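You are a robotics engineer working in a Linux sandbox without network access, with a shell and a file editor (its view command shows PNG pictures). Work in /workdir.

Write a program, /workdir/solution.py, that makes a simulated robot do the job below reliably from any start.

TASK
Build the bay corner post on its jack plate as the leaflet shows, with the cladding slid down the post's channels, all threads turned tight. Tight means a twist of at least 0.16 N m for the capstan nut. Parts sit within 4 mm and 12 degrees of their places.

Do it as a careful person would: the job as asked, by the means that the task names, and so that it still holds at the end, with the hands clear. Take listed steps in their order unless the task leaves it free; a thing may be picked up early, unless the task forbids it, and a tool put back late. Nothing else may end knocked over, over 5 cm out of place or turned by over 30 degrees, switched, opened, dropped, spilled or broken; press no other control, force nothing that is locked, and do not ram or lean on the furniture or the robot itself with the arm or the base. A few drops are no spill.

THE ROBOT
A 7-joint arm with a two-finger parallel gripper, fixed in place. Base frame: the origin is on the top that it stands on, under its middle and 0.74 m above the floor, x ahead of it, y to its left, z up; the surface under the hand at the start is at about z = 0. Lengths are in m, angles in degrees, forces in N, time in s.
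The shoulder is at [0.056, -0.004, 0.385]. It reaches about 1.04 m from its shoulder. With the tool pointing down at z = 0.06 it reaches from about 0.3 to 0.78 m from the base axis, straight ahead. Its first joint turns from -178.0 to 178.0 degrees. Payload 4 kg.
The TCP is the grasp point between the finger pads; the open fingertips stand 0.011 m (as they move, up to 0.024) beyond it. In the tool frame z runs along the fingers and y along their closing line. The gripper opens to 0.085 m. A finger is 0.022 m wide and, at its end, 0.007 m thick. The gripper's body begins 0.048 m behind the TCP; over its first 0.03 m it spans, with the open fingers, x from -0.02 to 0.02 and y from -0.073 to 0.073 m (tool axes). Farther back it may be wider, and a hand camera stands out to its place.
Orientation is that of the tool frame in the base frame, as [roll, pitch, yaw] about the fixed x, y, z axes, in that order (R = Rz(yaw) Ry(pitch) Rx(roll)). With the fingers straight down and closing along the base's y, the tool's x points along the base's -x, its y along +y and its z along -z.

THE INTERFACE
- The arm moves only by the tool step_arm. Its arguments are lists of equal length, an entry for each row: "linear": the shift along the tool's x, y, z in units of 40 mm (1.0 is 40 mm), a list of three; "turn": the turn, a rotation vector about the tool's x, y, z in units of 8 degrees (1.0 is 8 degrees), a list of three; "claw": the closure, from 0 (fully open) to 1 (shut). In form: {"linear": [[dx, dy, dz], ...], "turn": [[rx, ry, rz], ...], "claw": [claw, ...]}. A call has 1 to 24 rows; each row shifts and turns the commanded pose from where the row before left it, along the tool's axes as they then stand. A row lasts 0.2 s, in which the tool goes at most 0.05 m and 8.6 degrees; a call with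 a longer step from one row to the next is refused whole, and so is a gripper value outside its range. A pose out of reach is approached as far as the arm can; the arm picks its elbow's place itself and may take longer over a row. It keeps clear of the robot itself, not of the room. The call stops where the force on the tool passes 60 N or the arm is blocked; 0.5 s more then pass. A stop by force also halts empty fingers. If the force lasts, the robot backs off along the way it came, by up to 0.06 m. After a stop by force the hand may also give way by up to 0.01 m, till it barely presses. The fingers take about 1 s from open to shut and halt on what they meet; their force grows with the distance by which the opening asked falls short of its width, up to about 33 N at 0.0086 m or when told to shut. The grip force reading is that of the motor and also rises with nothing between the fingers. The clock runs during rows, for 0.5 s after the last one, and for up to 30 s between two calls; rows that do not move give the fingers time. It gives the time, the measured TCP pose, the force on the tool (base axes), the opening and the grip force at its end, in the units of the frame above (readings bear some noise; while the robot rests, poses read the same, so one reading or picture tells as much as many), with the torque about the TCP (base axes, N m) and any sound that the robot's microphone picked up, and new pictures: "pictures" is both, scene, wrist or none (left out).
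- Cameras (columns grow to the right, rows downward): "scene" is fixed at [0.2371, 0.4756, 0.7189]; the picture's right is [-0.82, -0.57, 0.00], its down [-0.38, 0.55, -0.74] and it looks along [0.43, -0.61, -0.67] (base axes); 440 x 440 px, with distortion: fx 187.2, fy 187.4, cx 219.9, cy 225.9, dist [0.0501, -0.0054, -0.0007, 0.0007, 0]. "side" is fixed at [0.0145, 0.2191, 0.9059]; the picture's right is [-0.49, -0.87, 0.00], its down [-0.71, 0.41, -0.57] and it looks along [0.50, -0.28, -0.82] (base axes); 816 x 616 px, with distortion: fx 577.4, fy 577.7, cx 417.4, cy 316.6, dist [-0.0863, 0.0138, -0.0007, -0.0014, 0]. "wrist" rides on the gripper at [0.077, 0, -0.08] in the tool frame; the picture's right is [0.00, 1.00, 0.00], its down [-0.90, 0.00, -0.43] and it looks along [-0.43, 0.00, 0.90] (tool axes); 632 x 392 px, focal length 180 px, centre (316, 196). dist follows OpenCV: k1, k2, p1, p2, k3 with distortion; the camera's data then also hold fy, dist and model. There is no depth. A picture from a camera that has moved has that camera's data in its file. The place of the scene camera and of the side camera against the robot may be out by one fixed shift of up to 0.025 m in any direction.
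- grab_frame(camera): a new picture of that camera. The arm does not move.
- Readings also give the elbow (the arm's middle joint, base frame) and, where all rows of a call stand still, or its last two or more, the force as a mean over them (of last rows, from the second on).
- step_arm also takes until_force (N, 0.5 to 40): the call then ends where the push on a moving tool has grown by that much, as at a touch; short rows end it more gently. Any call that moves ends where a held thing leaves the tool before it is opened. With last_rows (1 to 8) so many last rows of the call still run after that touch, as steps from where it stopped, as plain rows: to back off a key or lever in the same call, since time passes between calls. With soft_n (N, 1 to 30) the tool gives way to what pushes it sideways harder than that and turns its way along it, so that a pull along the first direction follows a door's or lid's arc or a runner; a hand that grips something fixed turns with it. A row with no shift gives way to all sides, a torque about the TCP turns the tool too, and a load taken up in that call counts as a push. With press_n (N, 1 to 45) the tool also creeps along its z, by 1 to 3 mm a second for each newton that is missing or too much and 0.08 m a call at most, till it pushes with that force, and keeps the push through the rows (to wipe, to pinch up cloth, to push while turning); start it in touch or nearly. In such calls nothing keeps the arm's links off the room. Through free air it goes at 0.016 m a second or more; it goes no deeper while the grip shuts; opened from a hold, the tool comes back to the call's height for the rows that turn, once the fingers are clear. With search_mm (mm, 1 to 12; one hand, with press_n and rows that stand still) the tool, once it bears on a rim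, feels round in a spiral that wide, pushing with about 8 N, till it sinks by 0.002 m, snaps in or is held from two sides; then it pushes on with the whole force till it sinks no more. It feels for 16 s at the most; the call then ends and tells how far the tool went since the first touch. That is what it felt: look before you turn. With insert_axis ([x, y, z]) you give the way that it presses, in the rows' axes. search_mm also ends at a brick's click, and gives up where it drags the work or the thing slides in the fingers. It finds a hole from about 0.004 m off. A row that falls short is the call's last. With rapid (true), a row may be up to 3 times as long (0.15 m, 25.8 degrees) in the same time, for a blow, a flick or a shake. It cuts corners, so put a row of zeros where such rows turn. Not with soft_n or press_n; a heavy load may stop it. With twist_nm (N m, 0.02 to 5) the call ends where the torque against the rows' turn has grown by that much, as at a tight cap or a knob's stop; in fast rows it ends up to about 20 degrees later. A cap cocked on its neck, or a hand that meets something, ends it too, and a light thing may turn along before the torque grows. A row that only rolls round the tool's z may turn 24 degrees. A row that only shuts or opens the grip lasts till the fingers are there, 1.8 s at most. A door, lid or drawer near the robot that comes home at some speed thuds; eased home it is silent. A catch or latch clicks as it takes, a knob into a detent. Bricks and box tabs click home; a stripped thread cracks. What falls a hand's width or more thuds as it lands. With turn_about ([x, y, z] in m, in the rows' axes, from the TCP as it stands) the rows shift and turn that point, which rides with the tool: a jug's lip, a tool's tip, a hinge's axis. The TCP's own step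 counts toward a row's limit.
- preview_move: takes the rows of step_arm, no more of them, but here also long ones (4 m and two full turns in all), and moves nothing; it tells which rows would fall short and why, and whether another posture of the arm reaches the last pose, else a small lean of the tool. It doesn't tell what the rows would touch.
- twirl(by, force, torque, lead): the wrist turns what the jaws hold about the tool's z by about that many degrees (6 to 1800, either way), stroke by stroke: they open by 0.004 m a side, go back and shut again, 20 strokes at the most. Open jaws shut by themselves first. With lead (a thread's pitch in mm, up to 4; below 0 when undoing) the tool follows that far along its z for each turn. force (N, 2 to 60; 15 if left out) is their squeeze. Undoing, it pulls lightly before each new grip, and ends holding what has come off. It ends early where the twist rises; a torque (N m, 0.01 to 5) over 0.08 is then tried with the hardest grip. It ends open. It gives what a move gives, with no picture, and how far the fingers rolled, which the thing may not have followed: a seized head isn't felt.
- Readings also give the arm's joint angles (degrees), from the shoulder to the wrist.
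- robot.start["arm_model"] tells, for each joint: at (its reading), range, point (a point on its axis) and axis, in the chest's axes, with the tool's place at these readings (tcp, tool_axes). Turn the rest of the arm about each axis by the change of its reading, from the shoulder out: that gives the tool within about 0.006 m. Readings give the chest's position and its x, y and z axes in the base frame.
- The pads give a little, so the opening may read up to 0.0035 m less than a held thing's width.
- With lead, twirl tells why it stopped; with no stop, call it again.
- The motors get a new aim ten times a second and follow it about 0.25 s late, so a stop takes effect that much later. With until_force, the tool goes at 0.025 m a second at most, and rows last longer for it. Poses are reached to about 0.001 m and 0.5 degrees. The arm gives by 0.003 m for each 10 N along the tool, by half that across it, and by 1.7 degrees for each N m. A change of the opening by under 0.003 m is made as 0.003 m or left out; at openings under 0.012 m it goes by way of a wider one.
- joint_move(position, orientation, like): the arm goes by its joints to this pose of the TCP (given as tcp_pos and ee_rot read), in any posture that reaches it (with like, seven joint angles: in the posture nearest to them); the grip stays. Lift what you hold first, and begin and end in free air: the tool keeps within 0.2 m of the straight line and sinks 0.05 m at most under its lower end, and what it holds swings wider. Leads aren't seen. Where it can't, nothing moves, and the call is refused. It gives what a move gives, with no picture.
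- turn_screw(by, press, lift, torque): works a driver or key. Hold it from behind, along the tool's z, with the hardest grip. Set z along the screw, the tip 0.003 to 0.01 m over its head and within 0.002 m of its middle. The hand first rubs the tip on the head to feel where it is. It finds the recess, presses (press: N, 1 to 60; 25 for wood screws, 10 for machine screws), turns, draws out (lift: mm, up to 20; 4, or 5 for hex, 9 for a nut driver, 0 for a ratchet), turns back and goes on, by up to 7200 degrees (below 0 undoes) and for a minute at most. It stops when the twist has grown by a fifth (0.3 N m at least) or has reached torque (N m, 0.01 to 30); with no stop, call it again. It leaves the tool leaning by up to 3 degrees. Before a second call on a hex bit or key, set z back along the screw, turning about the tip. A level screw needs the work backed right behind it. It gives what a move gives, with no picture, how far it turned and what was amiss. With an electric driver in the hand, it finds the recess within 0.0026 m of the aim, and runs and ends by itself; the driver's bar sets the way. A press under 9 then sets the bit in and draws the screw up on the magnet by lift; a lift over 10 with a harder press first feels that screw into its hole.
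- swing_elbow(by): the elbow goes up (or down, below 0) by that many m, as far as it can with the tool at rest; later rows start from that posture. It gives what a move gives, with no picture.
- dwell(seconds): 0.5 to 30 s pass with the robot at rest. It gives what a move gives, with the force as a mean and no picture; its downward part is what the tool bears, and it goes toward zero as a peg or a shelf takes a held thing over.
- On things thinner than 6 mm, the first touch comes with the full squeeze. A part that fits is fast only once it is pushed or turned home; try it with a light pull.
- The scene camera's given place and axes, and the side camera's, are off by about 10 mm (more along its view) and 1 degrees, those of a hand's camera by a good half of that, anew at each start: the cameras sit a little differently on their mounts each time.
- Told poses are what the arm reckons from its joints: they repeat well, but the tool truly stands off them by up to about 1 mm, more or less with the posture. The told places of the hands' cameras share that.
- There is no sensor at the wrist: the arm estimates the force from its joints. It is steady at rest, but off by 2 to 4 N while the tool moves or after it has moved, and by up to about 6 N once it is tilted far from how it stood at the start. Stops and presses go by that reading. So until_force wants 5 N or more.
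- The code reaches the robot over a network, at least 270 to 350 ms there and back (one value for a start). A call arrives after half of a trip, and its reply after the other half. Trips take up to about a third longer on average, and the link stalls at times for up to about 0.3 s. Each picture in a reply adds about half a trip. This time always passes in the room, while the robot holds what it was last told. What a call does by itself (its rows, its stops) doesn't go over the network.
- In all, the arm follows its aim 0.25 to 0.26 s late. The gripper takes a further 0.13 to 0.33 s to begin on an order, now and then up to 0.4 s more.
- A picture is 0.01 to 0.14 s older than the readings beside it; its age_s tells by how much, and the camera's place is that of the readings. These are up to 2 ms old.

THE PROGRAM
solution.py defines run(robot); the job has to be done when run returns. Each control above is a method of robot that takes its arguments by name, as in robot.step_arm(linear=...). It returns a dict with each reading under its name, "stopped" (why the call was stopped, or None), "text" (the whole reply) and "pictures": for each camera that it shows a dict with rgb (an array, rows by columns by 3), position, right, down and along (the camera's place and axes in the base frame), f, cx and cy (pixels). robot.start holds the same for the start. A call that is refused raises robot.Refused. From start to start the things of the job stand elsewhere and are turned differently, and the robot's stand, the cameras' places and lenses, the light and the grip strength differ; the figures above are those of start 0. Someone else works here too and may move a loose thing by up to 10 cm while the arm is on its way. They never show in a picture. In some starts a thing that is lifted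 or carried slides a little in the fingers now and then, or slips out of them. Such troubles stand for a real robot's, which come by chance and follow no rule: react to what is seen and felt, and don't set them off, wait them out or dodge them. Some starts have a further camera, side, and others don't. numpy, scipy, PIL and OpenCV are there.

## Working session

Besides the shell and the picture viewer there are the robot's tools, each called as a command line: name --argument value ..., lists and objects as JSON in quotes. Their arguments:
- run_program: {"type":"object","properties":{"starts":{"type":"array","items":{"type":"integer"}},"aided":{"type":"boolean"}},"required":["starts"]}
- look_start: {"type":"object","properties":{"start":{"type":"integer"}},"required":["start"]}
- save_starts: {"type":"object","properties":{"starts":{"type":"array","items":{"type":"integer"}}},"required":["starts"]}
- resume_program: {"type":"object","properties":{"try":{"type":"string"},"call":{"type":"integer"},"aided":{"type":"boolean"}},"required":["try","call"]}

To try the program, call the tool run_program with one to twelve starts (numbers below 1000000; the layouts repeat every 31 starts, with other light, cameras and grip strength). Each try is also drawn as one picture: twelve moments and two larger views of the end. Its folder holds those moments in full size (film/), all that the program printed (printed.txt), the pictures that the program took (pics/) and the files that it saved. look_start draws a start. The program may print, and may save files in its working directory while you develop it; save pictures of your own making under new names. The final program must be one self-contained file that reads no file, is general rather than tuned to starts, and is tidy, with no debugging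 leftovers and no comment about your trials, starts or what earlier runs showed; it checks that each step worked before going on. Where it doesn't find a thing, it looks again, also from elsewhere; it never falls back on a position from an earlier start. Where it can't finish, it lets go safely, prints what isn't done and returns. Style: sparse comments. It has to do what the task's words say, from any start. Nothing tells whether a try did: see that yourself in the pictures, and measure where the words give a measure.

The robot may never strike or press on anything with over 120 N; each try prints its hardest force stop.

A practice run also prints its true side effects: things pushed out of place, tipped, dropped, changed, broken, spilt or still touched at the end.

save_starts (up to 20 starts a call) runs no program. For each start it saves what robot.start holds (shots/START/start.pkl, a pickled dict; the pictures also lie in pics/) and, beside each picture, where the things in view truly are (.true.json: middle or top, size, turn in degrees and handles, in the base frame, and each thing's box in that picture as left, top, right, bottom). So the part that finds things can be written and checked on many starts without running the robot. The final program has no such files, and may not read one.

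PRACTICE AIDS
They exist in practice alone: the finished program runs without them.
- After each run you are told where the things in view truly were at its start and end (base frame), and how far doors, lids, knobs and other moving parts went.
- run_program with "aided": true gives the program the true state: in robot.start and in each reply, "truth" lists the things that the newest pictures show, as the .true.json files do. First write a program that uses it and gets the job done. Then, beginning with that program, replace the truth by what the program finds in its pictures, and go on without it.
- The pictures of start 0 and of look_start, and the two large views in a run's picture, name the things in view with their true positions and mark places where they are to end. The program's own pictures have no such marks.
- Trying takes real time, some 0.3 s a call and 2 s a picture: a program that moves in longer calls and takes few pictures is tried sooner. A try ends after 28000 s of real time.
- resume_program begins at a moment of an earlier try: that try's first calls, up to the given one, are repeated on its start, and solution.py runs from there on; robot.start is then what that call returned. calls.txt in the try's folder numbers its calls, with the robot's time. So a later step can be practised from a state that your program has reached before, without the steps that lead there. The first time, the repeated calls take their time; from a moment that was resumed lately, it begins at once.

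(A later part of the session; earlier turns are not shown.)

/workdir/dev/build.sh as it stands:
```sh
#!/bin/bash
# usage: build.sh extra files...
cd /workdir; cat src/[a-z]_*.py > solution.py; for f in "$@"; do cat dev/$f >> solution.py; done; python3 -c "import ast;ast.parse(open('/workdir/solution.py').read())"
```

```bash
cd /workdir; cat src/i_job.py
```

```text
# ---------------------------------------------------------------- the job

ORDER = ("nut", "washer", "foot", "post", "cover", "adaptor", "adaptor", "head")
TIGHT_NUT = 0.014


class Job(Planner):
    def pick(self, part, pose, grasp, play):
        arm, part.pose = self.arm, pose
        self.missed.append(pose @ grasp.pose)
        arm.open_to(grasp.width + play)
        entry = backed(grasp.pose, grasp.slide)
        self.travel(self.ladder(part.pose @ entry, self.overhead + 0.005)[-1])
        for from_afar in (True, False):
            view = self.picture()
            if not self.confirm(part, [view], 0.012):
                raise Lost(part, "has moved")
            for stray in self.strays([view], part):
                if norm(stray.middle - part.middle) < 0.25:
                    raise Lost(stray, "has moved")
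            if from_afar and not self.descend(part.pose @ entry, part.corners[:, 2].max() + 0.012):
                raise Lost(part, "is not free to be gripped")
        for stop in [entry] * bool(grasp.slide) + [grasp.pose]:
            if not self.lower(part.pose @ stop, 10, 0.01):
                raise Lost(part, "is not free to be gripped")
            if not self.confirm(part, [self.picture()]):
                raise Lost(part, "has moved")
            arm.settle(part.pose @ stop)
        arm.open_to(0)
        if abs(arm.gap + 0.001 - grasp.width) > 0.004:
            raise Lost(part, "is not between the fingers")
        self.held, self.grip, self.width = part, inv(arm.pose) @ part.pose, grasp.width
        self.came_from = part.pose
        self.missed.pop()

    def check_grip(self, view):
        """Measures how the held part sits in the fingers, where it may have slid down or swung."""
        part, tool, others = self.held, self.tool_in(view), self.others()
        pads, pose, across = apply(tool, [0, 0, 0.008]), tool @ self.grip, np.cross(UP, tool[:3, 1])

        def fit(guess):
            found, quality = self.eye.fit(part.shape, guess, [view], [2, 2, 1.5, 1.5, 1.5, 1.5], others, pivot=pads)
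            slide = apply(found @ inv(pose), pads) - pads
            unlikely = np.clip(40 * (norm(slide * [1, 1, slide[2] > 0]) - 0.002), 0, 0.2)
            return quality - unlikely - 4 * norm(slide) - 0.004 * apart(found, pose)[1], found

        guesses, slid = [pose], [raised(swung(pose, pads, tool[:3, 1] * a), -0.008) for a in range(-24, 25, 2)]
        for width in (0.25, 1.2):
            found = [self.eye.search(part.shape, [P], [view], 0.013, 0.001, others, (UP, across * width)) for P in slid]
            guesses += [guess for _, guess in ranked(pair[::-1] for pair in found)[:2]]
        merit, pose = ranked(map(fit, guesses))[0]
        if merit > 0.3:
            part.pose, self.grip = pose, inv(tool) @ pose

    def release(self, play):
        self.arm.open_to(self.width + play)
        self.held = None

    def stand(self, part, pose):
        """Stands the held part on the bench."""
        self.travel(self.ladder(pose @ inv(self.grip), self.overhead + 0.005)[-1])
        self.check_grip(self.picture())
        if not self.descend(raised(pose, 0.02) @ inv(self.grip), 0):
            self.occupied.append(apply(pose, part.shape.middle) * [1, 1, 0])
            self.rise()
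            raise Blocked("the place for it is not free")
        self.check_grip(self.picture())
        if self.lower(raised(pose, 0.008) @ inv(self.grip), 10):
            self.lower(raised(pose, -0.002) @ inv(self.grip), 6, 0.002)
        part.pose = pose
        self.release(0.016)
        self.rise()
        if tilt(pose) > 10:
            raise Lost(part, "was not set down upright")

    def track(self, base, views, others):
        """Updates the place of what a part goes onto. The stack turns freely on the stud."""
        for turns, least in (((0,), 0.42), (range(-40, 41, 2), 0.58)):
            poses = [spun(base.pose, turn) for turn in turns]
            guess, score = self.eye.search(base.shape, poses, views, 0.002, 0.0005, others)
            pose, quality = self.eye.fit(base.shape, guess, views, [1.5, 1.5, 0.3, 0.05, 0.05, 1.5], others)
            if min(score, quality) > least:
                self.turn_stack(wrap(bearing(pose[:3, 0]) - bearing(base.pose[:3, 0])))
                base.pose = pose
                return

    def turn_stack(self, degrees):
        for thing in self.built:
            thing.pose = spun(thing.pose, degrees)

    def align(self, part, turn, offset):
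        """Brings the held part just over its seat, judging both from the same pictures."""
        base, (mouth, rest) = self.base(part), np.array(SEAT_HEIGHTS[part.kind]) * MM
        for height in (0.012, 0.004):
            view = self.picture()
            self.check_grip(view)
            self.track(base, [view], self.others(base) + [part])
            aim = raised(self.seat(part, turn) @ frame(offset), mouth + height - rest) @ inv(self.grip)
            self.go(aim)
            self.arm.settle(aim, self.grip[:3, 3])

    def insert(self, part, turn):
        """Lowers the held part onto its seat; False if it won't go."""
        arm = self.arm
        mouth, rest = np.array(SEAT_HEIGHTS[part.kind]) * MM
        outward = np.array({"cover": [1, 1, 0], "adaptor": [1, 0, 0]}.get(part.kind, [0, 0, 0]))
        self.travel(raised(self.seat(part, turn), mouth + 0.025 - rest) @ inv(self.grip))
        for x, y in ((0, 0), (0, 0), (0.8, 0), (-0.8, 0), (0, 1), (0, -1)):
            self.align(part, turn, (0.6 * outward + [x, y, 0]) * MM)
            for force in (8, 12, 16, 20):
                self.lower(raised(arm.aim, rest - 0.003 - (arm.aim @ self.grip)[2, 3]), force, 0.005)
                if part.pose[2, 3] < rest + 0.004:
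                    return True
                if force > 8 and part.pose[2, 3] > mouth - 0.008:
                    break
            self.go(raised(arm.aim, mouth + 0.025 - part.pose[2, 3]), step=0.015)
        return False

    def skew(self, part):
        return wrap(bearing((inv(self.bench) @ part.pose)[:3, 0]), 90) if PERIOD[part.kind] else 0.0

    def square_up(self, part):
        """Turns the stack, by the part just set on it, back into line with the plate."""
        skew = self.skew(part)
        if abs(skew) > 4:
            turns = np.linspace(0, skew, 2 + int(abs(skew) / 2))[1:]
            self.go(*[swung(self.arm.aim, part.pose[:3, 3], -UP * turn) for turn in turns])
            self.turn_stack(-skew)

    def screw(self, nut):
        """Runs the nut down the stud till it is tight."""
        arm, top = self.arm, self.arm.pose[2, 3]
        for _ in range(10):
            arm.read(self.robot.twirl(by=720, force=20, torque=0.3, lead=2.0))
            if "torque asked for" in (arm.stopped or ""):
                nut.pose = raised(nut.pose, arm.pose[2, 3] - top)
                return
        raise Trouble("the nut does not come tight")

    def nearest_seat(self, part):
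        seat = min((self.seat(part, turn) for turn in self.turns(part)), key=lambda T: apart(T, part.pose)[1])
        if part.kind == "nut":
            seat[2, 3] = np.clip(part.pose[2, 3], TIGHT_NUT, seat[2, 3])
        return seat

    def sits(self, part):
        """Whether a part is on its seat, though the stack may be turned and the nut loose."""
        seat = self.nearest_seat(part)
        off = (part.pose - seat)[:3, 3]
        return norm(off[:2]) < 0.003 and abs(off[2]) < 0.0035 and tilt(part.pose) < 8 and apart(part.pose, seat)[1] < 45

    def look_back(self, part):
        """Draws back from the part that was just let go, and makes sure that it is on its seat."""
        others = self.others(part)
        self.go(raised(self.arm.aim, 0.04))
        views = [self.picture()]
        self.rise()
        for heading in (90, -90, None):
            poses = [part.pose, self.nearest_seat(part)]
            guess, score = self.eye.search(part.shape, poses, views, 0.003, 0.001, others)
            pose, quality = self.eye.fit(part.shape, guess, views, [2, 2, 2, 0.5, 0.5, 2], others)
            if (score + quality) / 2 > 0.45:
                part.pose = pose
                if self.sits(part):
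                    return
            if heading is not None:
                views += self.look_at(part.middle, bearing(part.middle) + heading, 0.2, 20)
        raise Lost(part, "is not on its seat")

    def push(self, part, T, gap, stroke, on_top):
        """Pushes a part along the bench with the fingertips, and finds it again."""
        arm = self.arm
        arm.open_to(gap)
        self.travel(self.ladder(T, self.overhead + 0.005)[-1])
        if self.descend(T, part.corners[:, 2].max()) and self.lower(T, 10, 0.01):
            if on_top:
                self.lower(raised(T, -0.012), 6, 0.002)
                self.go(raised(arm.aim, -0.002))
            self.lower(shifted(arm.aim, stroke), 15, 0.01)
            part.pose = shifted(part.pose, (arm.pose - T)[:3, 3] * [1, 1, 0])
            self.go(shifted(arm.aim, 0.008 * (UP if on_top else -stroke / norm(stroke))))
        raise Lost(part, "had to be pushed into the open")

    def shift(self, parts):
        """Moves the first of these parts that can be gripped to a better place, or else pushes the first."""
        for part in parts:
            plan = self.plan_shifting(part)
            if plan:
                self.pick(part, *plan[:3])
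                return self.stand(part, plan[3])
        plan = self.plan_pushing(parts[0])
        if not plan:
            raise Trouble(f"the {parts[0].kind} cannot be gripped")
        self.push(parts[0], *plan)

    def put_back(self):
        """Stands the held part on a free spot or where it came from; failing both, sets it down where it is."""
        part = self.held
        for pose in (self.best_stand(part, Grasp(inv(self.grip), self.width))[1], self.came_from):
            if self.held and pose is not None:
                with suppress(Blocked):
                    return self.stand(part, pose)
        self.lower(raised(self.arm.aim, -self.lowest(self.arm.aim)), 6)
        self.release(0.01)
        raise Lost(part, "had to be set down")

    def attempt(self, part):
        """Seats the part, or else does what makes that possible. True once it is seated."""
        if part.kind != "nut" and self.sits(part) and abs(self.skew(part)) < 7:
            return True
        blockers = self.in_the_way(part)
        plan = None if blockers else self.plan_seating(part)
        if not plan:
            near = sorted((t for t in self.loose if norm(t.middle - part.middle) < 0.16),
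                          key=lambda t: norm(t.middle - part.middle))
            self.shift(blockers or near)
            return False
        self.pick(part, *plan[:3])
        if not (self.sits(part) or self.insert(part, plan[3])):
            self.put_back()
            return False
        self.square_up(part)
        self.release(0.01)
        if part.kind == "nut":
            self.screw(part)
        self.look_back(part)
        return part.pose[2, 3] < TIGHT_NUT + 0.004 if part.kind == "nut" else abs(self.skew(part)) < 7

    def find_on_stack(self, part, views):
        """Looks for a part on its way into its seat; False if it isn't there."""
        base, others = self.base(part), self.others(part)
        self.track(base, views, self.others(base, part))
        mouth, rest = np.array(SEAT_HEIGHTS[part.kind]) * MM
        heights = np.arange(TIGHT_NUT if part.kind == "nut" else rest, mouth + 0.002, 0.002) - rest
        turns = self.turns(part) if PERIOD[part.kind] == 360 else (0,)
        spins = range(-45, 45, 5) if part.kind == "foot" else (0,)
        poses = [raised(self.seat(part, turn + spin), h) for turn in turns for spin in spins for h in heights]
        guess = self.eye.search(part.shape, poses, views, 0.002, 0.001, others)[0]
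        merit, pose = judge(self.eye, part, guess, views, others, UPRIGHT)
        if merit > self.SURE:
            part.pose = pose
        return merit > self.SURE

    def recover(self, lost, part):
        """Draws back and finds the lost thing again, which may be the part at hand or another."""
        arm = self.arm
        arm.open_to(arm.gap + 0.012)
        self.rise()
        arm.open_to(0.085)
        by_stack = lost is part and norm((lost.middle - self.plate.middle)[:2]) < 0.12
        views = self.look_round(lost.middle, 0.28 if by_stack else 0.33)
        if not (by_stack and views and self.find_on_stack(part, views)):
            self.refind(lost, views)

    def attempt_or_back_off(self, part):
        try:
            return self.attempt(part)
        except Blocked as blocked:
            self.blocks += 1
            if self.blocks > 4:
                raise
            stuck = self.held or part
            if self.held:
                self.missed.append(self.came_from @ inv(self.grip))
                self.put_back()
            raise Lost(stuck, f"was not moved, as {blocked}") from blocked

    def install(self, part):
        for _ in range(20):
            try:
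                if self.attempt_or_back_off(part):
                    self.loose.remove(part)
                    self.built.append(part)
                    return
            except Lost as lost:
                print(f"{lost}; looking for it")
                self.recover(lost.part, part)
        raise Trouble(f"the {part.kind} would not go into place")

    def withdraw(self):
        if self.held:
            with suppress(Lost):
                self.put_back()
        self.arm.open_to(self.arm.gap + 0.01)
        self.go(*self.ladder(self.arm.aim, 0.24)[1:])


def run(robot):
    job, parts = Job(robot), [Thing(kind) for kind in ORDER]
    try:
        job.survey(parts)
        for part in parts:
            job.install(part)
        print("The post is built.")
    except (Trouble, robot.Refused) as trouble:
        print(f"Stopped: {trouble}. Not fitted:", ", ".join(p.kind for p in parts if p not in job.built))
    try:
        job.withdraw()
    except (Trouble, robot.Refused) as trouble:
        print(f"Could not withdraw: {trouble}")
```

```bash
cd /workdir; dev/build.sh; wc -l solution.py; grep -n "truth\|pickle\|open(\|dbg\|chaos" solution.py; cp solution.py dev/solution_041_clean.py; cd dev; export OMP_NUM_THREADS=1; (timeout 550 python3 t37.py 0 0 > o0.txt 2>&1 & timeout 550 python3 t37.py 1 0 > o1.txt 2>&1; wait); tail -20 o0.txt; tail -20 o1.txt
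```

```text
1875 solution.py
```

```bash
cd /workdir/dev; cat t37.py; cat o0.txt o1.txt
```

```text
"kinematic dry run of whole jobs: t37.py part(0/1) seeds"
from lib import *
lay=pickle.load(open('lay2.pkl','rb'))
START=pickle.load(open('/workdir/shots/0/start.pkl','rb'))
class R:
    start=START
    class Refused(Exception): pass
class FakeArm:
    def __init__(s,j):
        s.j=j; s.kin=j.kin; s.aim=s.pose=j.arm.pose; s.joints=j.arm.joints; s.gap=.085; s.stopped=None; s.bad=0; s.tight=1
    def follow(s,poses,**k):
        for P in poses:
            q=s.kin.solve(P,1.0)
            if q is None: s.bad+=1
            else: s.joints=q
            s.aim=s.pose=P
        return True
    through=Arm.through
    def settle(s,*a): pass
    def swing(s,T,q): s.aim=s.pose=T; s.joints=q; return True
    def open_to(s,g): s.gap=s.j.want-.001 if g==0 else min(g,.085)
class Dry(Job):
    def picture(s): return None
    def confirm(s,*a): return True
    def strays(s,*a): return []
    def check_grip(s,v): pass
    def track(s,*a): pass
    def pick(s,part,pose,grasp,play): s.want=grasp.width; s.picks+=1; super().pick(part,pose,grasp,play)
    def recover(s,*a): s.rise(); s.pushed=getattr(s,'pushed',0)+1
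    def screw(s,n): n.pose=raised(n.pose,TIGHT_NUT-n.pose[2,3])
    def look_back(s,part):
        s.go(raised(s.arm.aim,.04)); s.rise()
        if part.kind!='nut': part.pose=s.nearest_seat(part)
def one(s,seed):
    j=Dry(R); j.arm=FakeArm(j); j.picks=0; th=[Thing(*x) for x in lay[s]]; j.overhead=.14
    j.plate=[t for t in th if t.kind=='plate'][0]; j.bench=j.plate.pose; j.fixed+=[j.plate]+[t for t in th if t.kind=='leaflet']
    j.loose=[t for t in th if t.kind in ORDER]; parts=sorted(j.loose,key=lambda t:ORDER.index(t.kind))
    rng=np.random.default_rng([s,seed])
    if seed:
        for p in parts:
            for _ in range(30):
                P=swung(p.pose,p.middle,UP*rng.uniform(-40,40)); P=shifted(P,polar(rng.uniform(.04,.1),rng.uniform(0,360)))
                if min(t.distance(p.shape,P) for t in j.others(p))>.012: p.pose=P; break
    msg=''
    for p in parts:
        try: j.install(p)
        except Trouble as e:
            msg+=' FAIL %s %s at %s (r %.2f) held %s;'%(p.kind,e,np.round(p.middle[:2],3),norm(p.middle[:2]-[.056,0]),bool(j.held))
            j.held=None; j.arm.gap=.085; j.arm.swing(j.kin.tool,j.kin.at)
            p.pose=j.seat(p,j.turns(p)[0]); p.pose[2,3]-=.012*(p.kind=='nut'); j.loose.remove(p); j.built.append(p)
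    return j,msg
if __name__=='__main__':
  for s in sorted(lay)[int(sys.argv[1])::2]:
    for seed in map(int,sys.argv[2].split(',')):
        j,msg=one(s,seed)
        if msg or j.arm.bad or j.picks>11: print(s,seed,'picks',j.picks,'bad',j.arm.bad,msg,flush=True)
```

run_program --starts '[324,325,326,327,328,329,330,331,332,333,334,335]'

```text
start 324: the program ran to its end; ended at 944 s after 338 calls; force stops 0; side effects: none; picture: runs/041_start324/film.png
truly, at the start (base frame, m): thrust washer middle [0.661, -0.309, 0.004], turned -151.0 degrees; post foot middle [0.397, -0.125, 0.015], turned 91.0 degrees; corner post middle [0.521, -0.086, 0.055], turned 175.0 degrees; frame adaptor middle [0.789, -0.338, 0.055], turned 142.0 degrees; frame adaptor middle [0.699, -0.237, 0.055], turned -35.0 degrees; corner cover middle [0.676, -0.129, 0.055], turned -129.0 degrees; post head middle [0.49, -0.416, 0.02], turned -133.0 degrees; capstan nut middle [0.454, -0.27, 0.009], turned 138.0 degrees; leaflet middle [0.726, 0.11, 0.133], turned -38.0 degrees; jack plate middle [0.573, -0.205, 0.03], turned -45.0 degrees
truly, at the end (base frame, m): thrust washer middle [0.573, -0.206, 0.036], turned -83.0 degrees; post foot middle [0.573, -0.205, 0.055], turned 135.0 degrees; corner post middle [0.574, -0.205, 0.101], turned 135.0 degrees; frame adaptor middle [0.597, -0.228, 0.101], turned -45.0 degrees; frame adaptor middle [0.596, -0.182, 0.101], turned 45.0 degrees; corner cover middle [0.567, -0.206, 0.101], turned 136.0 degrees; post head middle [0.574, -0.204, 0.158], turned -135.0 degrees; capstan nut middle [0.573, -0.205, 0.023], turned 137.0 degrees; jack plate middle [0.573, -0.205, 0.03], turned -46.0 degrees; leaflet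 middle [0.726, 0.11, 0.133], turned -38.0 degrees
the adaptor slipped out of the fingers; looking for it
the head has moved; looking for it
The post is built.

start 325: the program ran to its end; ended at 1780 s after 580 calls; force stops 0; side effects: none; picture: runs/041_start325/film.png
truly, at the start (base frame, m): thrust washer middle [0.393, -0.029, 0.004], turned 112.0 degrees; post foot middle [0.467, 0.092, 0.015], turned 29.0 degrees; corner post middle [0.305, 0.541, 0.055], turned 30.0 degrees; frame adaptor middle [0.324, 0.066, 0.055], turned 53.0 degrees; frame adaptor middle [0.531, -0.125, 0.055], turned -133.0 degrees; corner cover middle [0.337, 0.422, 0.055], turned -167.0 degrees; post head middle [0.317, -0.207, 0.02], turned -3.0 degrees; capstan nut middle [0.215, -0.038, 0.009], turned -176.0 degrees; leaflet middle [0.659, 0.184, 0.133], turned -90.0 degrees; jack plate middle [0.31, 0.2, 0.03], turned -90.0 degrees
truly, at the end (base frame, m): thrust washer middle [0.311, 0.201, 0.036], turned 142.0 degrees; post foot middle [0.31, 0.2, 0.055], turned 2.0 degrees; corner post middle [0.311, 0.2, 0.101], turned 2.0 degrees; frame adaptor middle [0.312, 0.168, 0.101], turned -88.0 degrees; frame adaptor middle [0.343, 0.201, 0.101], turned 2.0 degrees; corner cover middle [0.306, 0.205, 0.101], turned -179.0 degrees; post head middle [0.311, 0.199, 0.158], turned 92.0 degrees; capstan nut middle [0.31, 0.2, 0.023], turned 120.0 degrees; jack plate middle [0.31, 0.2, 0.03], turned -91.0 degrees; leaflet middle [0.659, 0.184, 0.133], turned -90.0 degrees
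the foot slipped out of the fingers; looking for it
the cover slipped out of the fingers; looking for it
the cover slipped out of the fingers; looking for it
the cover slipped out of the fingers; looking for it
the adaptor slipped out of the fingers; looking for it
the adaptor slipped out of the fingers; looking for it
the head slipped out of the fingers; looking for it
the head has moved; looking for it
The post is built.

start 326: the program ran to its end; ended at 648 s after 235 calls; force stops 0; side effects: none; picture: runs/041_start326/film.png
truly, at the start (base frame, m): thrust washer middle [0.567, 0.149, 0.004], turned 171.0 degrees; post foot middle [0.495, 0.291, 0.015], turned 60.0 degrees; corner post middle [0.728, 0.107, 0.055], turned 176.0 degrees; frame adaptor middle [0.501, -0.122, 0.055], turned -92.0 degrees; frame adaptor middle [0.44, -0.247, 0.055], turned 20.0 degrees; corner cover middle [0.689, 0.002, 0.055], turned 97.0 degrees; post head middle [0.328, -0.021, 0.02], turned -173.0 degrees; capstan nut middle [0.616, 0.108, 0.009], turned 50.0 degrees; leaflet middle [0.717, -0.209, 0.133], turned -136.0 degrees; jack plate middle [0.502, 0.064, 0.03], turned -135.0 degrees
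truly, at the end (base frame, m): thrust washer middle [0.503, 0.063, 0.036], turned 140.0 degrees; post foot middle [0.502, 0.064, 0.055], turned 44.0 degrees; corner post middle [0.502, 0.064, 0.101], turned 134.0 degrees; frame adaptor middle [0.479, 0.042, 0.101], turned -136.0 degrees; frame adaptor middle [0.524, 0.04, 0.101], turned -46.0 degrees; corner cover middle [0.502, 0.071, 0.101], turned 44.0 degrees; post head middle [0.502, 0.063, 0.158], turned -137.0 degrees; capstan nut middle [0.502, 0.064, 0.023], turned -97.0 degrees; jack plate middle [0.502, 0.064, 0.03], turned -136.0 degrees; leaflet middle [0.717, -0.209, 0.133], turned -136.0 degrees
The post is built.

start 327: the program ran to its end; ended at 732 s after 266 calls; force stops 0; side effects: none; picture: runs/041_start327/film.png
truly, at the start (base frame, m): thrust washer middle [0.41, 0.08, 0.004], turned 89.0 degrees; post foot middle [0.877, 0.297, 0.015], turned -105.0 degrees; corner post middle [0.777, 0.1, 0.055], turned -78.0 degrees; frame adaptor middle [0.547, -0.121, 0.055], turned -45.0 degrees; frame adaptor middle [0.579, 0.047, 0.055], turned 73.0 degrees; corner cover middle [0.698, 0.034, 0.055], turned 140.0 degrees; post head middle [0.273, -0.172, 0.02], turned 10.0 degrees; capstan nut middle [0.469, 0.041, 0.009], turned -29.0 degrees; jack plate middle [0.608, 0.17, 0.03], turned -135.0 degrees
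truly, at the end (base frame, m): thrust washer middle [0.609, 0.171, 0.036], turned 82.0 degrees; post foot middle [0.608, 0.17, 0.055], turned -135.0 degrees; corner post middle [0.608, 0.171, 0.101], turned -45.0 degrees; frame adaptor middle [0.631, 0.148, 0.101], turned -46.0 degrees; frame adaptor middle [0.586, 0.149, 0.101], turned -135.0 degrees; corner cover middle [0.608, 0.178, 0.101], turned 45.0 degrees; post head middle [0.609, 0.171, 0.158], turned 45.0 degrees; capstan nut middle [0.608, 0.17, 0.023], turned -60.0 degrees; jack plate middle [0.608, 0.17, 0.03], turned -136.0 degrees; leaflet middle [0.86, -0.073, 0.133], turned -138.0 degrees
The post is built.

start 328: the program ran to its end; ended at 750 s after 253 calls; force stops 0; side effects: none; picture: runs/041_start328/film.png
truly, at the start (base frame, m): thrust washer middle [0.51, 0.168, 0.004], turned 87.0 degrees; post foot middle [0.368, 0.377, 0.015], turned -136.0 degrees; corner post middle [0.261, 0.656, 0.055], turned -48.0 degrees; frame adaptor middle [0.399, 0.215, 0.055], turned 20.0 degrees; frame adaptor middle [0.451, -0.133, 0.055], turned -26.0 degrees; corner cover middle [0.227, 0.513, 0.055], turned -44.0 degrees; post head middle [0.328, -0.166, 0.02], turned 18.0 degrees; capstan nut middle [0.179, 0.064, 0.009], turned 61.0 degrees
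truly, at the end (base frame, m): thrust washer middle [0.311, 0.2, 0.036], turned 87.0 degrees; post foot middle [0.31, 0.2, 0.055], turned -180.0 degrees; corner post middle [0.31, 0.2, 0.101], turned -90.0 degrees; frame adaptor middle [0.31, 0.168, 0.101], turned -90.0 degrees; frame adaptor middle [0.342, 0.2, 0.101], turned 1.0 degrees; corner cover middle [0.304, 0.205, 0.101], turned 91.0 degrees; post head middle [0.31, 0.2, 0.158], turned 90.0 degrees; capstan nut middle [0.31, 0.2, 0.023], turned 1.0 degrees; jack plate middle [0.31, 0.2, 0.03], turned -90.0 degrees; leaflet middle [0.666, 0.169, 0.133], turned -88.0 degrees
The post is built.

start 329: the program ran to its end; ended at 680 s after 254 calls; force stops 0; side effects: none; picture: runs/041_start329/film.png
truly, at the start (base frame, m): thrust washer middle [0.497, 0.167, 0.004], turned 51.0 degrees; post foot middle [0.18, 0.175, 0.015], turned -45.0 degrees; corner post middle [0.191, 0.504, 0.055], turned 5.0 degrees; frame adaptor middle [0.48, 0.366, 0.055], turned 115.0 degrees; frame adaptor middle [0.633, 0.304, 0.055], turned -160.0 degrees; corner cover middle [0.316, 0.294, 0.055], turned -27.0 degrees; post head middle [0.699, 0.115, 0.02], turned -31.0 degrees; capstan nut middle [0.886, 0.34, 0.009], turned 106.0 degrees; jack plate middle [0.45, 0.26, 0.03], turned 0.0 degrees
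truly, at the end (base frame, m): thrust washer middle [0.449, 0.26, 0.036], turned 143.0 degrees; post foot middle [0.45, 0.261, 0.055], turned -90.0 degrees; corner post middle [0.45, 0.261, 0.101], turned -89.0 degrees; frame adaptor middle [0.449, 0.293, 0.101], turned 91.0 degrees; frame adaptor middle [0.482, 0.261, 0.101], turned 1.0 degrees; corner cover middle [0.444, 0.255, 0.101], turned -179.0 degrees; post head middle [0.45, 0.261, 0.158], turned 1.0 degrees; capstan nut middle [0.45, 0.26, 0.023], turned -165.0 degrees; jack plate middle [0.45, 0.26, 0.03], turned -1.0 degrees; leaflet middle [0.527, 0.579, 0.133], turned -13.0 degrees
The post is built.

start 330: the program ran to its end; ended at 644 s after 234 calls; force stops 0; side effects: none; picture: runs/041_start330/film.png
truly, at the start (base frame, m): thrust washer middle [0.262, 0.188, 0.004], turned -173.0 degrees; post foot middle [0.709, 0.404, 0.015], turned -60.0 degrees; corner post middle [0.604, 0.471, 0.055], turned 56.0 degrees; frame adaptor middle [0.439, 0.198, 0.055], turned -123.0 degrees; frame adaptor middle [0.28, 0.344, 0.055], turned -108.0 degrees; corner cover middle [0.572, 0.175, 0.055], turned 171.0 degrees; post head middle [0.302, -0.131, 0.02], turned -167.0 degrees; capstan nut middle [0.504, 0.112, 0.009], turned 84.0 degrees; jack plate middle [0.502, 0.276, 0.03], turned -135.0 degrees; leaflet middle [0.796, 0.116, 0.133], turned -132.0 degrees
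truly, at the end (base frame, m): thrust washer middle [0.502, 0.276, 0.036], turned -172.0 degrees; post foot middle [0.502, 0.276, 0.055], turned -45.0 degrees; corner post middle [0.501, 0.276, 0.101], turned 45.0 degrees; frame adaptor middle [0.478, 0.253, 0.101], turned -135.0 degrees; frame adaptor middle [0.523, 0.254, 0.101], turned -45.0 degrees; corner cover middle [0.501, 0.283, 0.101], turned 45.0 degrees; post head middle [0.501, 0.276, 0.158], turned -135.0 degrees; capstan nut middle [0.502, 0.276, 0.023], turned 113.0 degrees; jack plate middle [0.502, 0.276, 0.03], turned -136.0 degrees; leaflet middle [0.796, 0.116, 0.133], turned -132.0 degrees
The post is built.

start 331: the program ran to its end; ended at 734 s after 258 calls; force stops 0; side effects: none; picture: runs/041_start331/film.png
truly, at the start (base frame, m): thrust washer middle [0.497, -0.054, 0.004], turned -15.0 degrees; post foot middle [0.706, 0.368, 0.015], turned -76.0 degrees; corner post middle [0.707, 0.216, 0.055], turned 47.0 degrees; frame adaptor middle [0.229, -0.203, 0.055], turned -41.0 degrees; frame adaptor middle [0.436, 0.04, 0.055], turned 143.0 degrees; corner cover middle [0.657, 0.061, 0.055], turned 128.0 degrees; post head middle [0.318, -0.049, 0.02], turned -53.0 degrees; capstan nut middle [0.426, -0.148, 0.009], turned -157.0 degrees
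truly, at the end (base frame, m): thrust washer middle [0.574, 0.135, 0.036], turned 15.0 degrees; post foot middle [0.572, 0.135, 0.055], turned -45.0 degrees; corner post middle [0.572, 0.136, 0.101], turned 44.0 degrees; frame adaptor middle [0.596, 0.113, 0.101], turned -46.0 degrees; frame adaptor middle [0.549, 0.114, 0.101], turned -135.0 degrees; corner cover middle [0.572, 0.143, 0.101], turned 45.0 degrees; post head middle [0.572, 0.136, 0.158], turned -46.0 degrees; capstan nut middle [0.573, 0.135, 0.023], turned -128.0 degrees; jack plate middle [0.573, 0.135, 0.03], turned -136.0 degrees; leaflet middle [0.798, -0.146, 0.133], turned -137.0 degrees
The post is built.

start 332: the program ran to its end; ended at 981 s after 370 calls; force stops 0; side effects: none; picture: runs/041_start332/film.png
truly, at the start (base frame, m): thrust washer middle [0.575, 0.098, 0.004], turned 44.0 degrees; post foot middle [0.347, 0.335, 0.015], turned -58.0 degrees; corner post middle [0.19, 0.422, 0.055], turned 118.0 degrees; frame adaptor middle [0.65, 0.292, 0.055], turned 86.0 degrees; frame adaptor middle [0.543, 0.462, 0.055], turned -79.0 degrees; corner cover middle [0.182, 0.246, 0.055], turned -162.0 degrees; post head middle [0.64, 0.495, 0.02], turned -93.0 degrees; capstan nut middle [0.464, 0.156, 0.009], turned 55.0 degrees; leaflet middle [0.523, 0.658, 0.133], turned 1.0 degrees; jack plate middle [0.5, 0.31, 0.03], turned 0.0 degrees
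truly, at the end (base frame, m): thrust washer middle [0.5, 0.311, 0.036], turned 53.0 degrees; post foot middle [0.5, 0.31, 0.055], turned -90.0 degrees; corner post middle [0.499, 0.31, 0.101], turned 0.0 degrees; frame adaptor middle [0.53, 0.31, 0.101], turned -1.0 degrees; frame adaptor middle [0.499, 0.342, 0.101], turned 90.0 degrees; corner cover middle [0.494, 0.304, 0.101], turned -180.0 degrees; post head middle [0.499, 0.31, 0.158], turned -90.0 degrees; capstan nut middle [0.5, 0.31, 0.023], turned 54.0 degrees; jack plate middle [0.5, 0.31, 0.03], turned -1.0 degrees; leaflet middle [0.523, 0.659, 0.133], turned 1.0 degrees
the washer slipped out of the fingers; looking for it
the adaptor slipped out of the fingers; looking for it
the head slipped out of the fingers; looking for it
The post is built.

start 333: the program ran to its end; ended at 764 s after 287 calls; force stops 0; side effects: none; picture: runs/041_start333/film.png
truly, at the start (base frame, m): thrust washer middle [0.364, 0.302, 0.004], turned -70.0 degrees; post foot middle [0.303, 0.138, 0.015], turned -8.0 degrees; corner post middle [0.396, 0.048, 0.055], turned 170.0 degrees; frame adaptor middle [0.406, 0.35, 0.055], turned 16.0 degrees; frame adaptor middle [0.638, 0.493, 0.055], turned 152.0 degrees; corner cover middle [0.209, 0.213, 0.055], turned 122.0 degrees; post head middle [0.577, 0.392, 0.02], turned -53.0 degrees; capstan nut middle [0.479, 0.287, 0.009], turned 141.0 degrees; jack plate middle [0.417, 0.219, 0.03], turned 45.0 degrees
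truly, at the end (base frame, m): thrust washer middle [0.417, 0.219, 0.036], turned -76.0 degrees; post foot middle [0.418, 0.219, 0.055], turned 45.0 degrees; corner post middle [0.418, 0.219, 0.101], turned -135.0 degrees; frame adaptor middle [0.396, 0.242, 0.101], turned 135.0 degrees; frame adaptor middle [0.442, 0.242, 0.101], turned 45.0 degrees; corner cover middle [0.419, 0.212, 0.101], turned -135.0 degrees; post head middle [0.418, 0.219, 0.158], turned -45.0 degrees; capstan nut middle [0.417, 0.219, 0.023], turned 63.0 degrees; jack plate middle [0.417, 0.219, 0.03], turned 45.0 degrees; leaflet middle [0.215, 0.515, 0.133], turned 48.0 degrees
the nut has moved; looking for it
The post is built.

start 334: the program ran to its end; ended at 674 s after 232 calls; force stops 0; side effects: none; picture: runs/041_start334/film.png
truly, at the start (base frame, m): thrust washer middle [0.395, 0.086, 0.004], turned -138.0 degrees; post foot middle [0.194, 0.278, 0.015], turned -14.0 degrees; corner post middle [0.306, 0.44, 0.055], turned -13.0 degrees; frame adaptor middle [0.435, 0.383, 0.055], turned -71.0 degrees; frame adaptor middle [0.413, 0.002, 0.055], turned -163.0 degrees; corner cover middle [0.442, 0.531, 0.055], turned -114.0 degrees; post head middle [0.357, -0.174, 0.02], turned -157.0 degrees; capstan nut middle [0.288, 0.15, 0.009], turned -110.0 degrees
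truly, at the end (base frame, m): thrust washer middle [0.311, 0.301, 0.036], turned -49.0 degrees; post foot middle [0.31, 0.3, 0.055], turned 91.0 degrees; corner post middle [0.309, 0.299, 0.101], turned 1.0 degrees; frame adaptor middle [0.31, 0.267, 0.101], turned -89.0 degrees; frame adaptor middle [0.342, 0.3, 0.101], turned 1.0 degrees; corner cover middle [0.303, 0.304, 0.101], turned 91.0 degrees; post head middle [0.309, 0.299, 0.158], turned -90.0 degrees; capstan nut middle [0.31, 0.3, 0.023], turned -75.0 degrees; jack plate middle [0.31, 0.3, 0.03], turned -91.0 degrees; leaflet middle [0.647, 0.363, 0.133], turned -84.0 degrees
The post is built.

start 335: the program ran to its end; ended at 660 s after 232 calls; force stops 0; side effects: none; picture: runs/041_start335/film.png
truly, at the start (base frame, m): thrust washer middle [0.661, -0.017, 0.004], turned 140.0 degrees; post foot middle [0.635, 0.198, 0.015], turned -9.0 degrees; corner post middle [0.751, 0.237, 0.055], turned 72.0 degrees; frame adaptor middle [0.339, -0.086, 0.055], turned 63.0 degrees; frame adaptor middle [0.578, -0.069, 0.055], turned 134.0 degrees; corner cover middle [0.678, 0.076, 0.055], turned 117.0 degrees; post head middle [0.285, -0.163, 0.02], turned 97.0 degrees; capstan nut middle [0.512, -0.232, 0.009], turned 17.0 degrees; jack plate middle [0.502, 0.064, 0.03], turned -135.0 degrees
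truly, at the end (base frame, m): thrust washer middle [0.503, 0.063, 0.036], turned 110.0 degrees; post foot middle [0.502, 0.064, 0.055], turned -45.0 degrees; corner post middle [0.503, 0.064, 0.101], turned 135.0 degrees; frame adaptor middle [0.479, 0.041, 0.101], turned -135.0 degrees; frame adaptor middle [0.525, 0.041, 0.101], turned -45.0 degrees; corner cover middle [0.503, 0.071, 0.101], turned 45.0 degrees; post head middle [0.504, 0.064, 0.158], turned 135.0 degrees; capstan nut middle [0.502, 0.064, 0.023], turned 43.0 degrees; jack plate middle [0.502, 0.064, 0.03], turned -136.0 degrees; leaflet middle [0.833, -0.116, 0.133], turned -134.0 degrees
The post is built.
```

View /workdir/runs/041_start325/film.png

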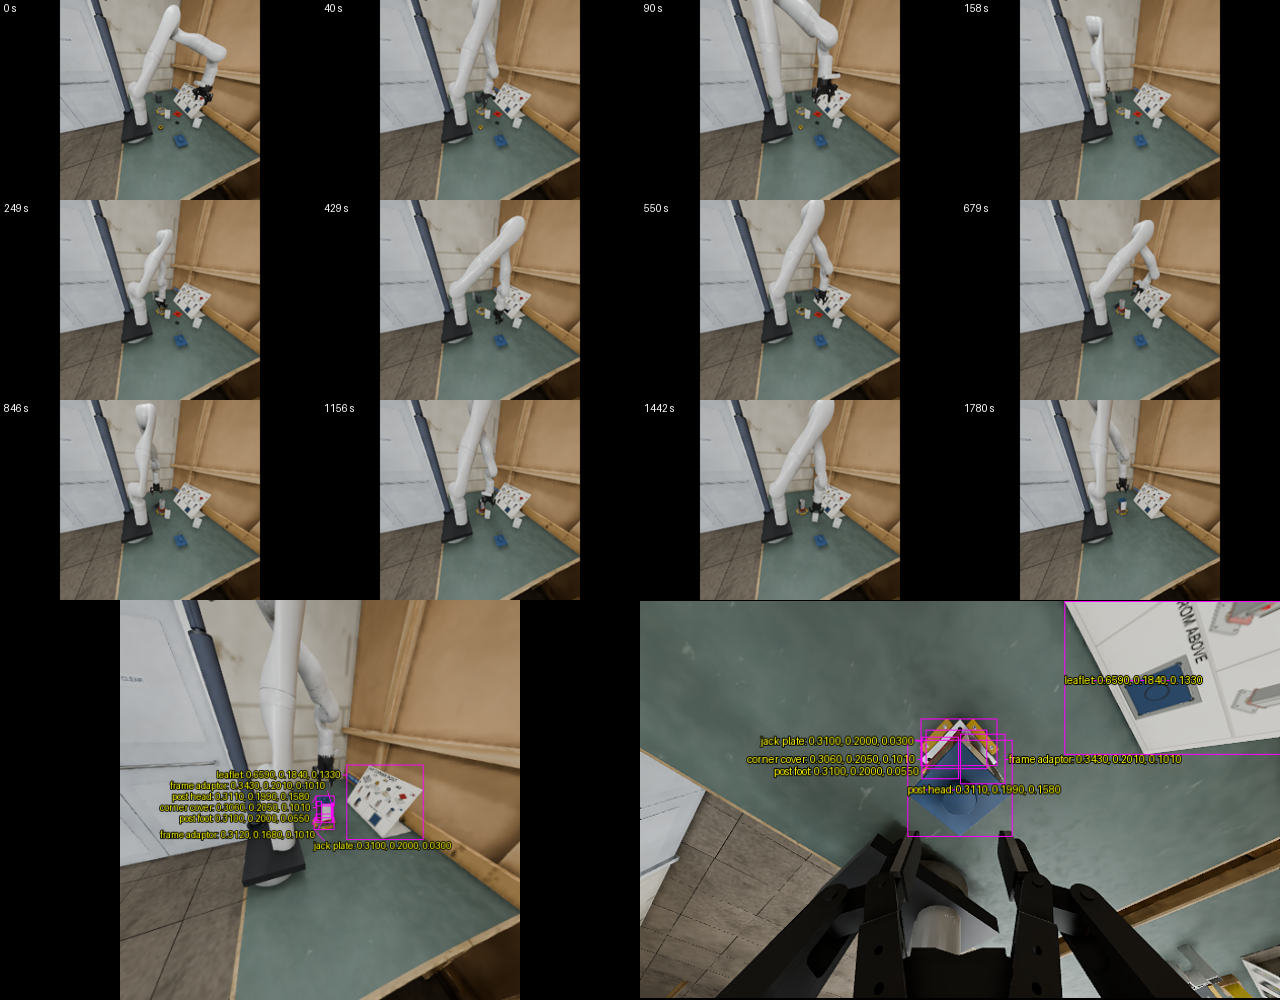

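```bash
cd /workdir; ls runs/041_start325 runs/041_start325/film; ls runs/041_start325/pics | wc -l; head -5 runs/041_start325/calls.txt | cut -c1-300; grep -n "twirl" runs/041_start3*/calls.txt | cut -c1-260 | tail -30
```

```text
runs/041_start325:
calls.txt
film
film.png
pics
printed.txt
solution.py

runs/041_start325/film:
00_0s.png
01_40s.png
02_90s.png
03_158s.png
04_249s.png
05_429s.png
06_550s.png
07_679s.png
08_846s.png
09_1156s.png
10_1442s.png
11_1780s.png
336
1 1.5 s step_arm
2 3.5 s step_arm
3 6.7 s joint_move
4 7.1 s grab_frame
5 13.7 s joint_move
runs/041_start327/calls.txt:62:62 289.8 s twirl
runs/041_start327/calls.txt:63:63 352.3 s twirl
runs/041_start327/calls.txt:64:64 375.5 s twirl
runs/041_start328/calls.txt:72:72 241.3 s twirl
runs/041_start328/calls.txt:73:73 310.0 s twirl
runs/041_start328/calls.txt:74:74 373.9 s twirl
runs/041_start328/calls.txt:75:75 430.0 s twirl
runs/041_start329/calls.txt:76:76 243.2 s twirl
runs/041_start329/calls.txt:77:77 304.4 s twirl
runs/041_start329/calls.txt:78:78 376.1 s twirl
runs/041_start330/calls.txt:54:54 203.2 s twirl
runs/041_start330/calls.txt:55:55 266.6 s twirl
runs/041_start330/calls.txt:56:56 337.5 s twirl
runs/041_start331/calls.txt:77:77 279.3 s twirl
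runs/041_start331/calls.txt:78:78 343.1 s twirl
runs/041_start331/calls.txt:79:79 406.0 s twirl
runs/041_start331/calls.txt:80:80 429.4 s twirl
runs/041_start332/calls.txt:58:58 203.7 s twirl
runs/041_start332/calls.txt:59:59 266.8 s twirl
runs/041_start332/calls.txt:60:60 336.9 s twirl
runs/041_start333/calls.txt:88:88 308.6 s twirl
runs/041_start333/calls.txt:89:89 373.6 s twirl
runs/041_start333/calls.txt:90:90 447.8 s twirl
runs/041_start334/calls.txt:51:51 201.1 s twirl
runs/041_start334/calls.txt:52:52 265.6 s twirl
runs/041_start334/calls.txt:53:53 330.5 s twirl
runs/041_start334/calls.txt:54:54 343.0 s twirl
runs/041_start335/calls.txt:47:47 199.4 s twirl
runs/041_start335/calls.txt:48:48 261.7 s twirl
runs/041_start335/calls.txt:49:49 334.6 s twirl
```

```bash
cd /workdir; ls runs/041_start325/pics | grep png | tr '\n' ' ' | cut -c1-2500; echo; awk '$2>740 && $2<1300' runs/041_start325/calls.txt | awk '{printf "%s:%s:%s ", $1,int($2),substr($4,1,1)}'; echo; cat dev/pics.py | head -30
```

```text
000_scene.png 000_side.png 000_wrist.png 005_wrist.png 008_wrist.png 010_wrist.png 013_wrist.png 016_wrist.png 018_wrist.png 021_wrist.png 023_wrist.png 026_wrist.png 028_wrist.png 031_wrist.png 033_wrist.png 036_wrist.png 040_wrist.png 043_wrist.png 045_wrist.png 051_wrist.png 054_wrist.png 063_wrist.png 065_wrist.png 068_wrist.png 079_wrist.png 082_wrist.png 097_wrist.png 102_wrist.png 105_wrist.png 107_wrist.png 112_wrist.png 114_wrist.png 119_wrist.png 124_wrist.png 126_wrist.png 128_wrist.png 136_wrist.png 138_wrist.png 140_wrist.png 142_wrist.png 145_wrist.png 147_wrist.png 149_wrist.png 151_wrist.png 156_wrist.png 158_wrist.png 160_wrist.png 168_wrist.png 171_wrist.png 177_wrist.png 181_wrist.png 183_wrist.png 185_wrist.png 190_wrist.png 192_wrist.png 199_wrist.png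 203_wrist.png 205_wrist.png 207_wrist.png 217_wrist.png 221_wrist.png 226_wrist.png 228_wrist.png 232_wrist.png 235_wrist.png 237_wrist.png 239_wrist.png 244_wrist.png 246_wrist.png 248_wrist.png 258_wrist.png 261_wrist.png 263_wrist.png 265_wrist.png 267_wrist.png 270_wrist.png 272_wrist.png 274_wrist.png 281_wrist.png 283_wrist.png 285_wrist.png 298_wrist.png 300_wrist.png 303_wrist.png 305_wrist.png 307_wrist.png 309_wrist.png 311_wrist.png 316_wrist.png 321_wrist.png 323_wrist.png 326_wrist.png 334_wrist.png 336_wrist.png 346_wrist.png 348_wrist.png 350_wrist.png 354_wrist.png 357_wrist.png 363_wrist.png 367_wrist.png 377_wrist.png 383_wrist.png 385_wrist.png 387_wrist.png 396_wrist.png 398_wrist.png 402_wrist.png 404_wrist.png 407_wrist.png 409_wrist.png 411_wrist.png 413_wrist.png 418_wrist.png 420_wrist.png 422_wrist.png 430_wrist.png 433_wrist.png 435_wrist.png 437_wrist.png 439_wrist.png 441_wrist.png 443_wrist.png 445_wrist.png 451_wrist.png 453_wrist.png 455_wrist.png 468_wrist.png 470_wrist.png 480_wrist.png 482_wrist.png 484_wrist.png 490_wrist.png 494_wrist.png 500_wrist.png 505_wrist.png 507_wrist.png 509_wrist.png 517_wrist.png 524_wrist.png 530_wrist.png 537_wrist.png 539_wrist.png 541_wrist.png 554_wrist.png 556_wrist.png 558_wrist.png 560_wrist.png 563_wrist.png 565_wrist.png 567_wrist.png 569_wrist.png 573_wrist.png 575_wrist.png 580_wrist.png 582_wrist.png 584_wrist.png 586_wrist.png 589_wrist.png 591_wrist.png 593_wrist.png 595_wrist.png 599_wrist.png 601_wrist.png 603_wrist.png 614_wrist.png 620_wrist.png 625_wrist.png 

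209:760:s 210:764:j 211:768:j 212:769:g 213:772:s 214:773:g 215:775:s 216:776:g 217:777:s 218:778:s 219:780:s 220:782:s 221:783:s 222:784:s 223:787:s 224:791:j 225:796:j 226:797:g 227:802:j 228:802:g 229:809:j 230:809:g 231:813:j 232:813:g 233:838:j 234:839:g 235:846:j 236:846:g 237:850:j 238:850:g 239:853:j 240:854:g 241:886:s 242:888:s 243:891:j 244:894:j 245:895:s 246:896:g 247:900:s 248:900:g 249:904:s 250:905:g 251:906:s 252:907:s 253:908:s 254:910:s 255:911:s 256:912:s 257:914:s 258:916:s 259:917:s 260:919:s 261:923:j 262:926:j 263:926:g 264:931:j 265:932:g 266:938:j 267:938:g 268:943:j 269:943:g 270:968:j 271:969:g 272:976:j 273:976:g 274:980:j 275:980:g 276:982:s 277:988:j 278:989:s 279:990:g 280:1022:s 281:1023:s 282:1033:j 283:1034:s 284:1034:g 285:1038:s 286:1039:g 287:1041:s 288:1042:g 289:1044:s 290:1047:s 291:1051:s 292:1053:j 293:1055:s 294:1057:j 295:1059:s 296:1060:g 297:1067:s 298:1067:g 299:1069:s 300:1071:s 301:1073:s 302:1075:s 303:1078:s 304:1079:s 305:1095:j 306:1097:s 307:1097:g 308:1099:s 309:1100:g 310:1102:s 311:1103:g 312:1105:s 313:1108:s 314:1112:s 315:1112:g 316:1114:s 317:1115:s 318:1116:g 319:1118:s 320:1119:s 321:1120:s 322:1121:s 323:1123:s 324:1123:g 325:1125:s 326:1126:s 327:1127:s 328:1128:g 329:1129:s 330:1131:s 331:1132:s 332:1133:s 333:1134:s 334:1135:s 335:1141:s 336:1142:s 337:1144:s 338:1144:g 339:1146:s 340:1147:s 341:1153:j 342:1155:s 343:1155:g 344:1158:s 345:1158:g 346:1161:s 347:1161:g 348:1164:s 349:1167:s 350:1169:s 351:1171:s 352:1173:s 353:1175:s 354:1178:j 355:1181:s 356:1181:g 357:1184:j 358:1185:g 359:1187:s 360:1194:j 361:1196:s 362:1196:g 363:1199:j 364:1199:g 365:1225:j 366:1225:g 367:1235:j 368:1235:g 369:1239:j 370:1240:g 371:1243:j 372:1243:g 373:1250:s 374:1251:s 375:1260:j 376:1261:s 377:1262:g 378:1267:s 379:1267:g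 380:1270:s 381:1270:g 382:1273:s 383:1276:s 384:1277:s 385:1279:s 386:1281:s 387:1288:j 388:1289:s 389:1289:g 390:1297:j 391:1297:g 
import pickle,sys,cv2,numpy as np
L=pickle.load(open('/workdir/runs/'+sys.argv[1]+'/log.pkl','rb')); ims=[]
x0,x1,y0,y1=map(int,sys.argv[3].split(',')) if len(sys.argv)>3 else (186,446,110,370)
k=float(sys.argv[4]) if len(sys.argv)>4 else 1.6
for i in map(int,sys.argv[2].split(',')):
    while L[i][0]!='grab_frame': i+=1
    im=(255*(L[i][2]['pictures']['wrist']['rgb'][y0:y1,x0:x1,::-1]/255)**.75).astype(np.uint8)
    im=cv2.resize(im,None,fx=k,fy=k,interpolation=cv2.INTER_CUBIC).copy(); cv2.putText(im,str(i),(4,18),0,.6,(0,255,255),2); ims.append(im)
n=min(len(ims),max(1,int(1700//ims[0].shape[1])))
while len(ims)%n: ims.append(ims[0]*0)
cv2.imwrite('v.jpg',np.vstack([np.hstack(ims[i:i+n]) for i in range(0,len(ims),n)]))
```

```bash
cd /workdir; python3 - <<'E'
import cv2,numpy as np
n=[244,246,248,258,261,263,265,267,270,272,274,281,283,285,298,300,303,305,307,309,311,316,321,323,326,334,336,346]
ims=[]
for i in n:
    im=cv2.imread(f'runs/041_start325/pics/{i:03d}_wrist.png')[:, 96:536]
    im=cv2.resize(im,None,fx=.62,fy=.62,interpolation=cv2.INTER_AREA).copy(); cv2.putText(im,str(i),(4,18),0,.6,(0,255,255),2); ims.append(im)
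cv2.imwrite('dev/v.jpg',np.vstack([np.hstack(ims[i:i+7]) for i in range(0,28,7)]))
E
```

```text
(no output)
```

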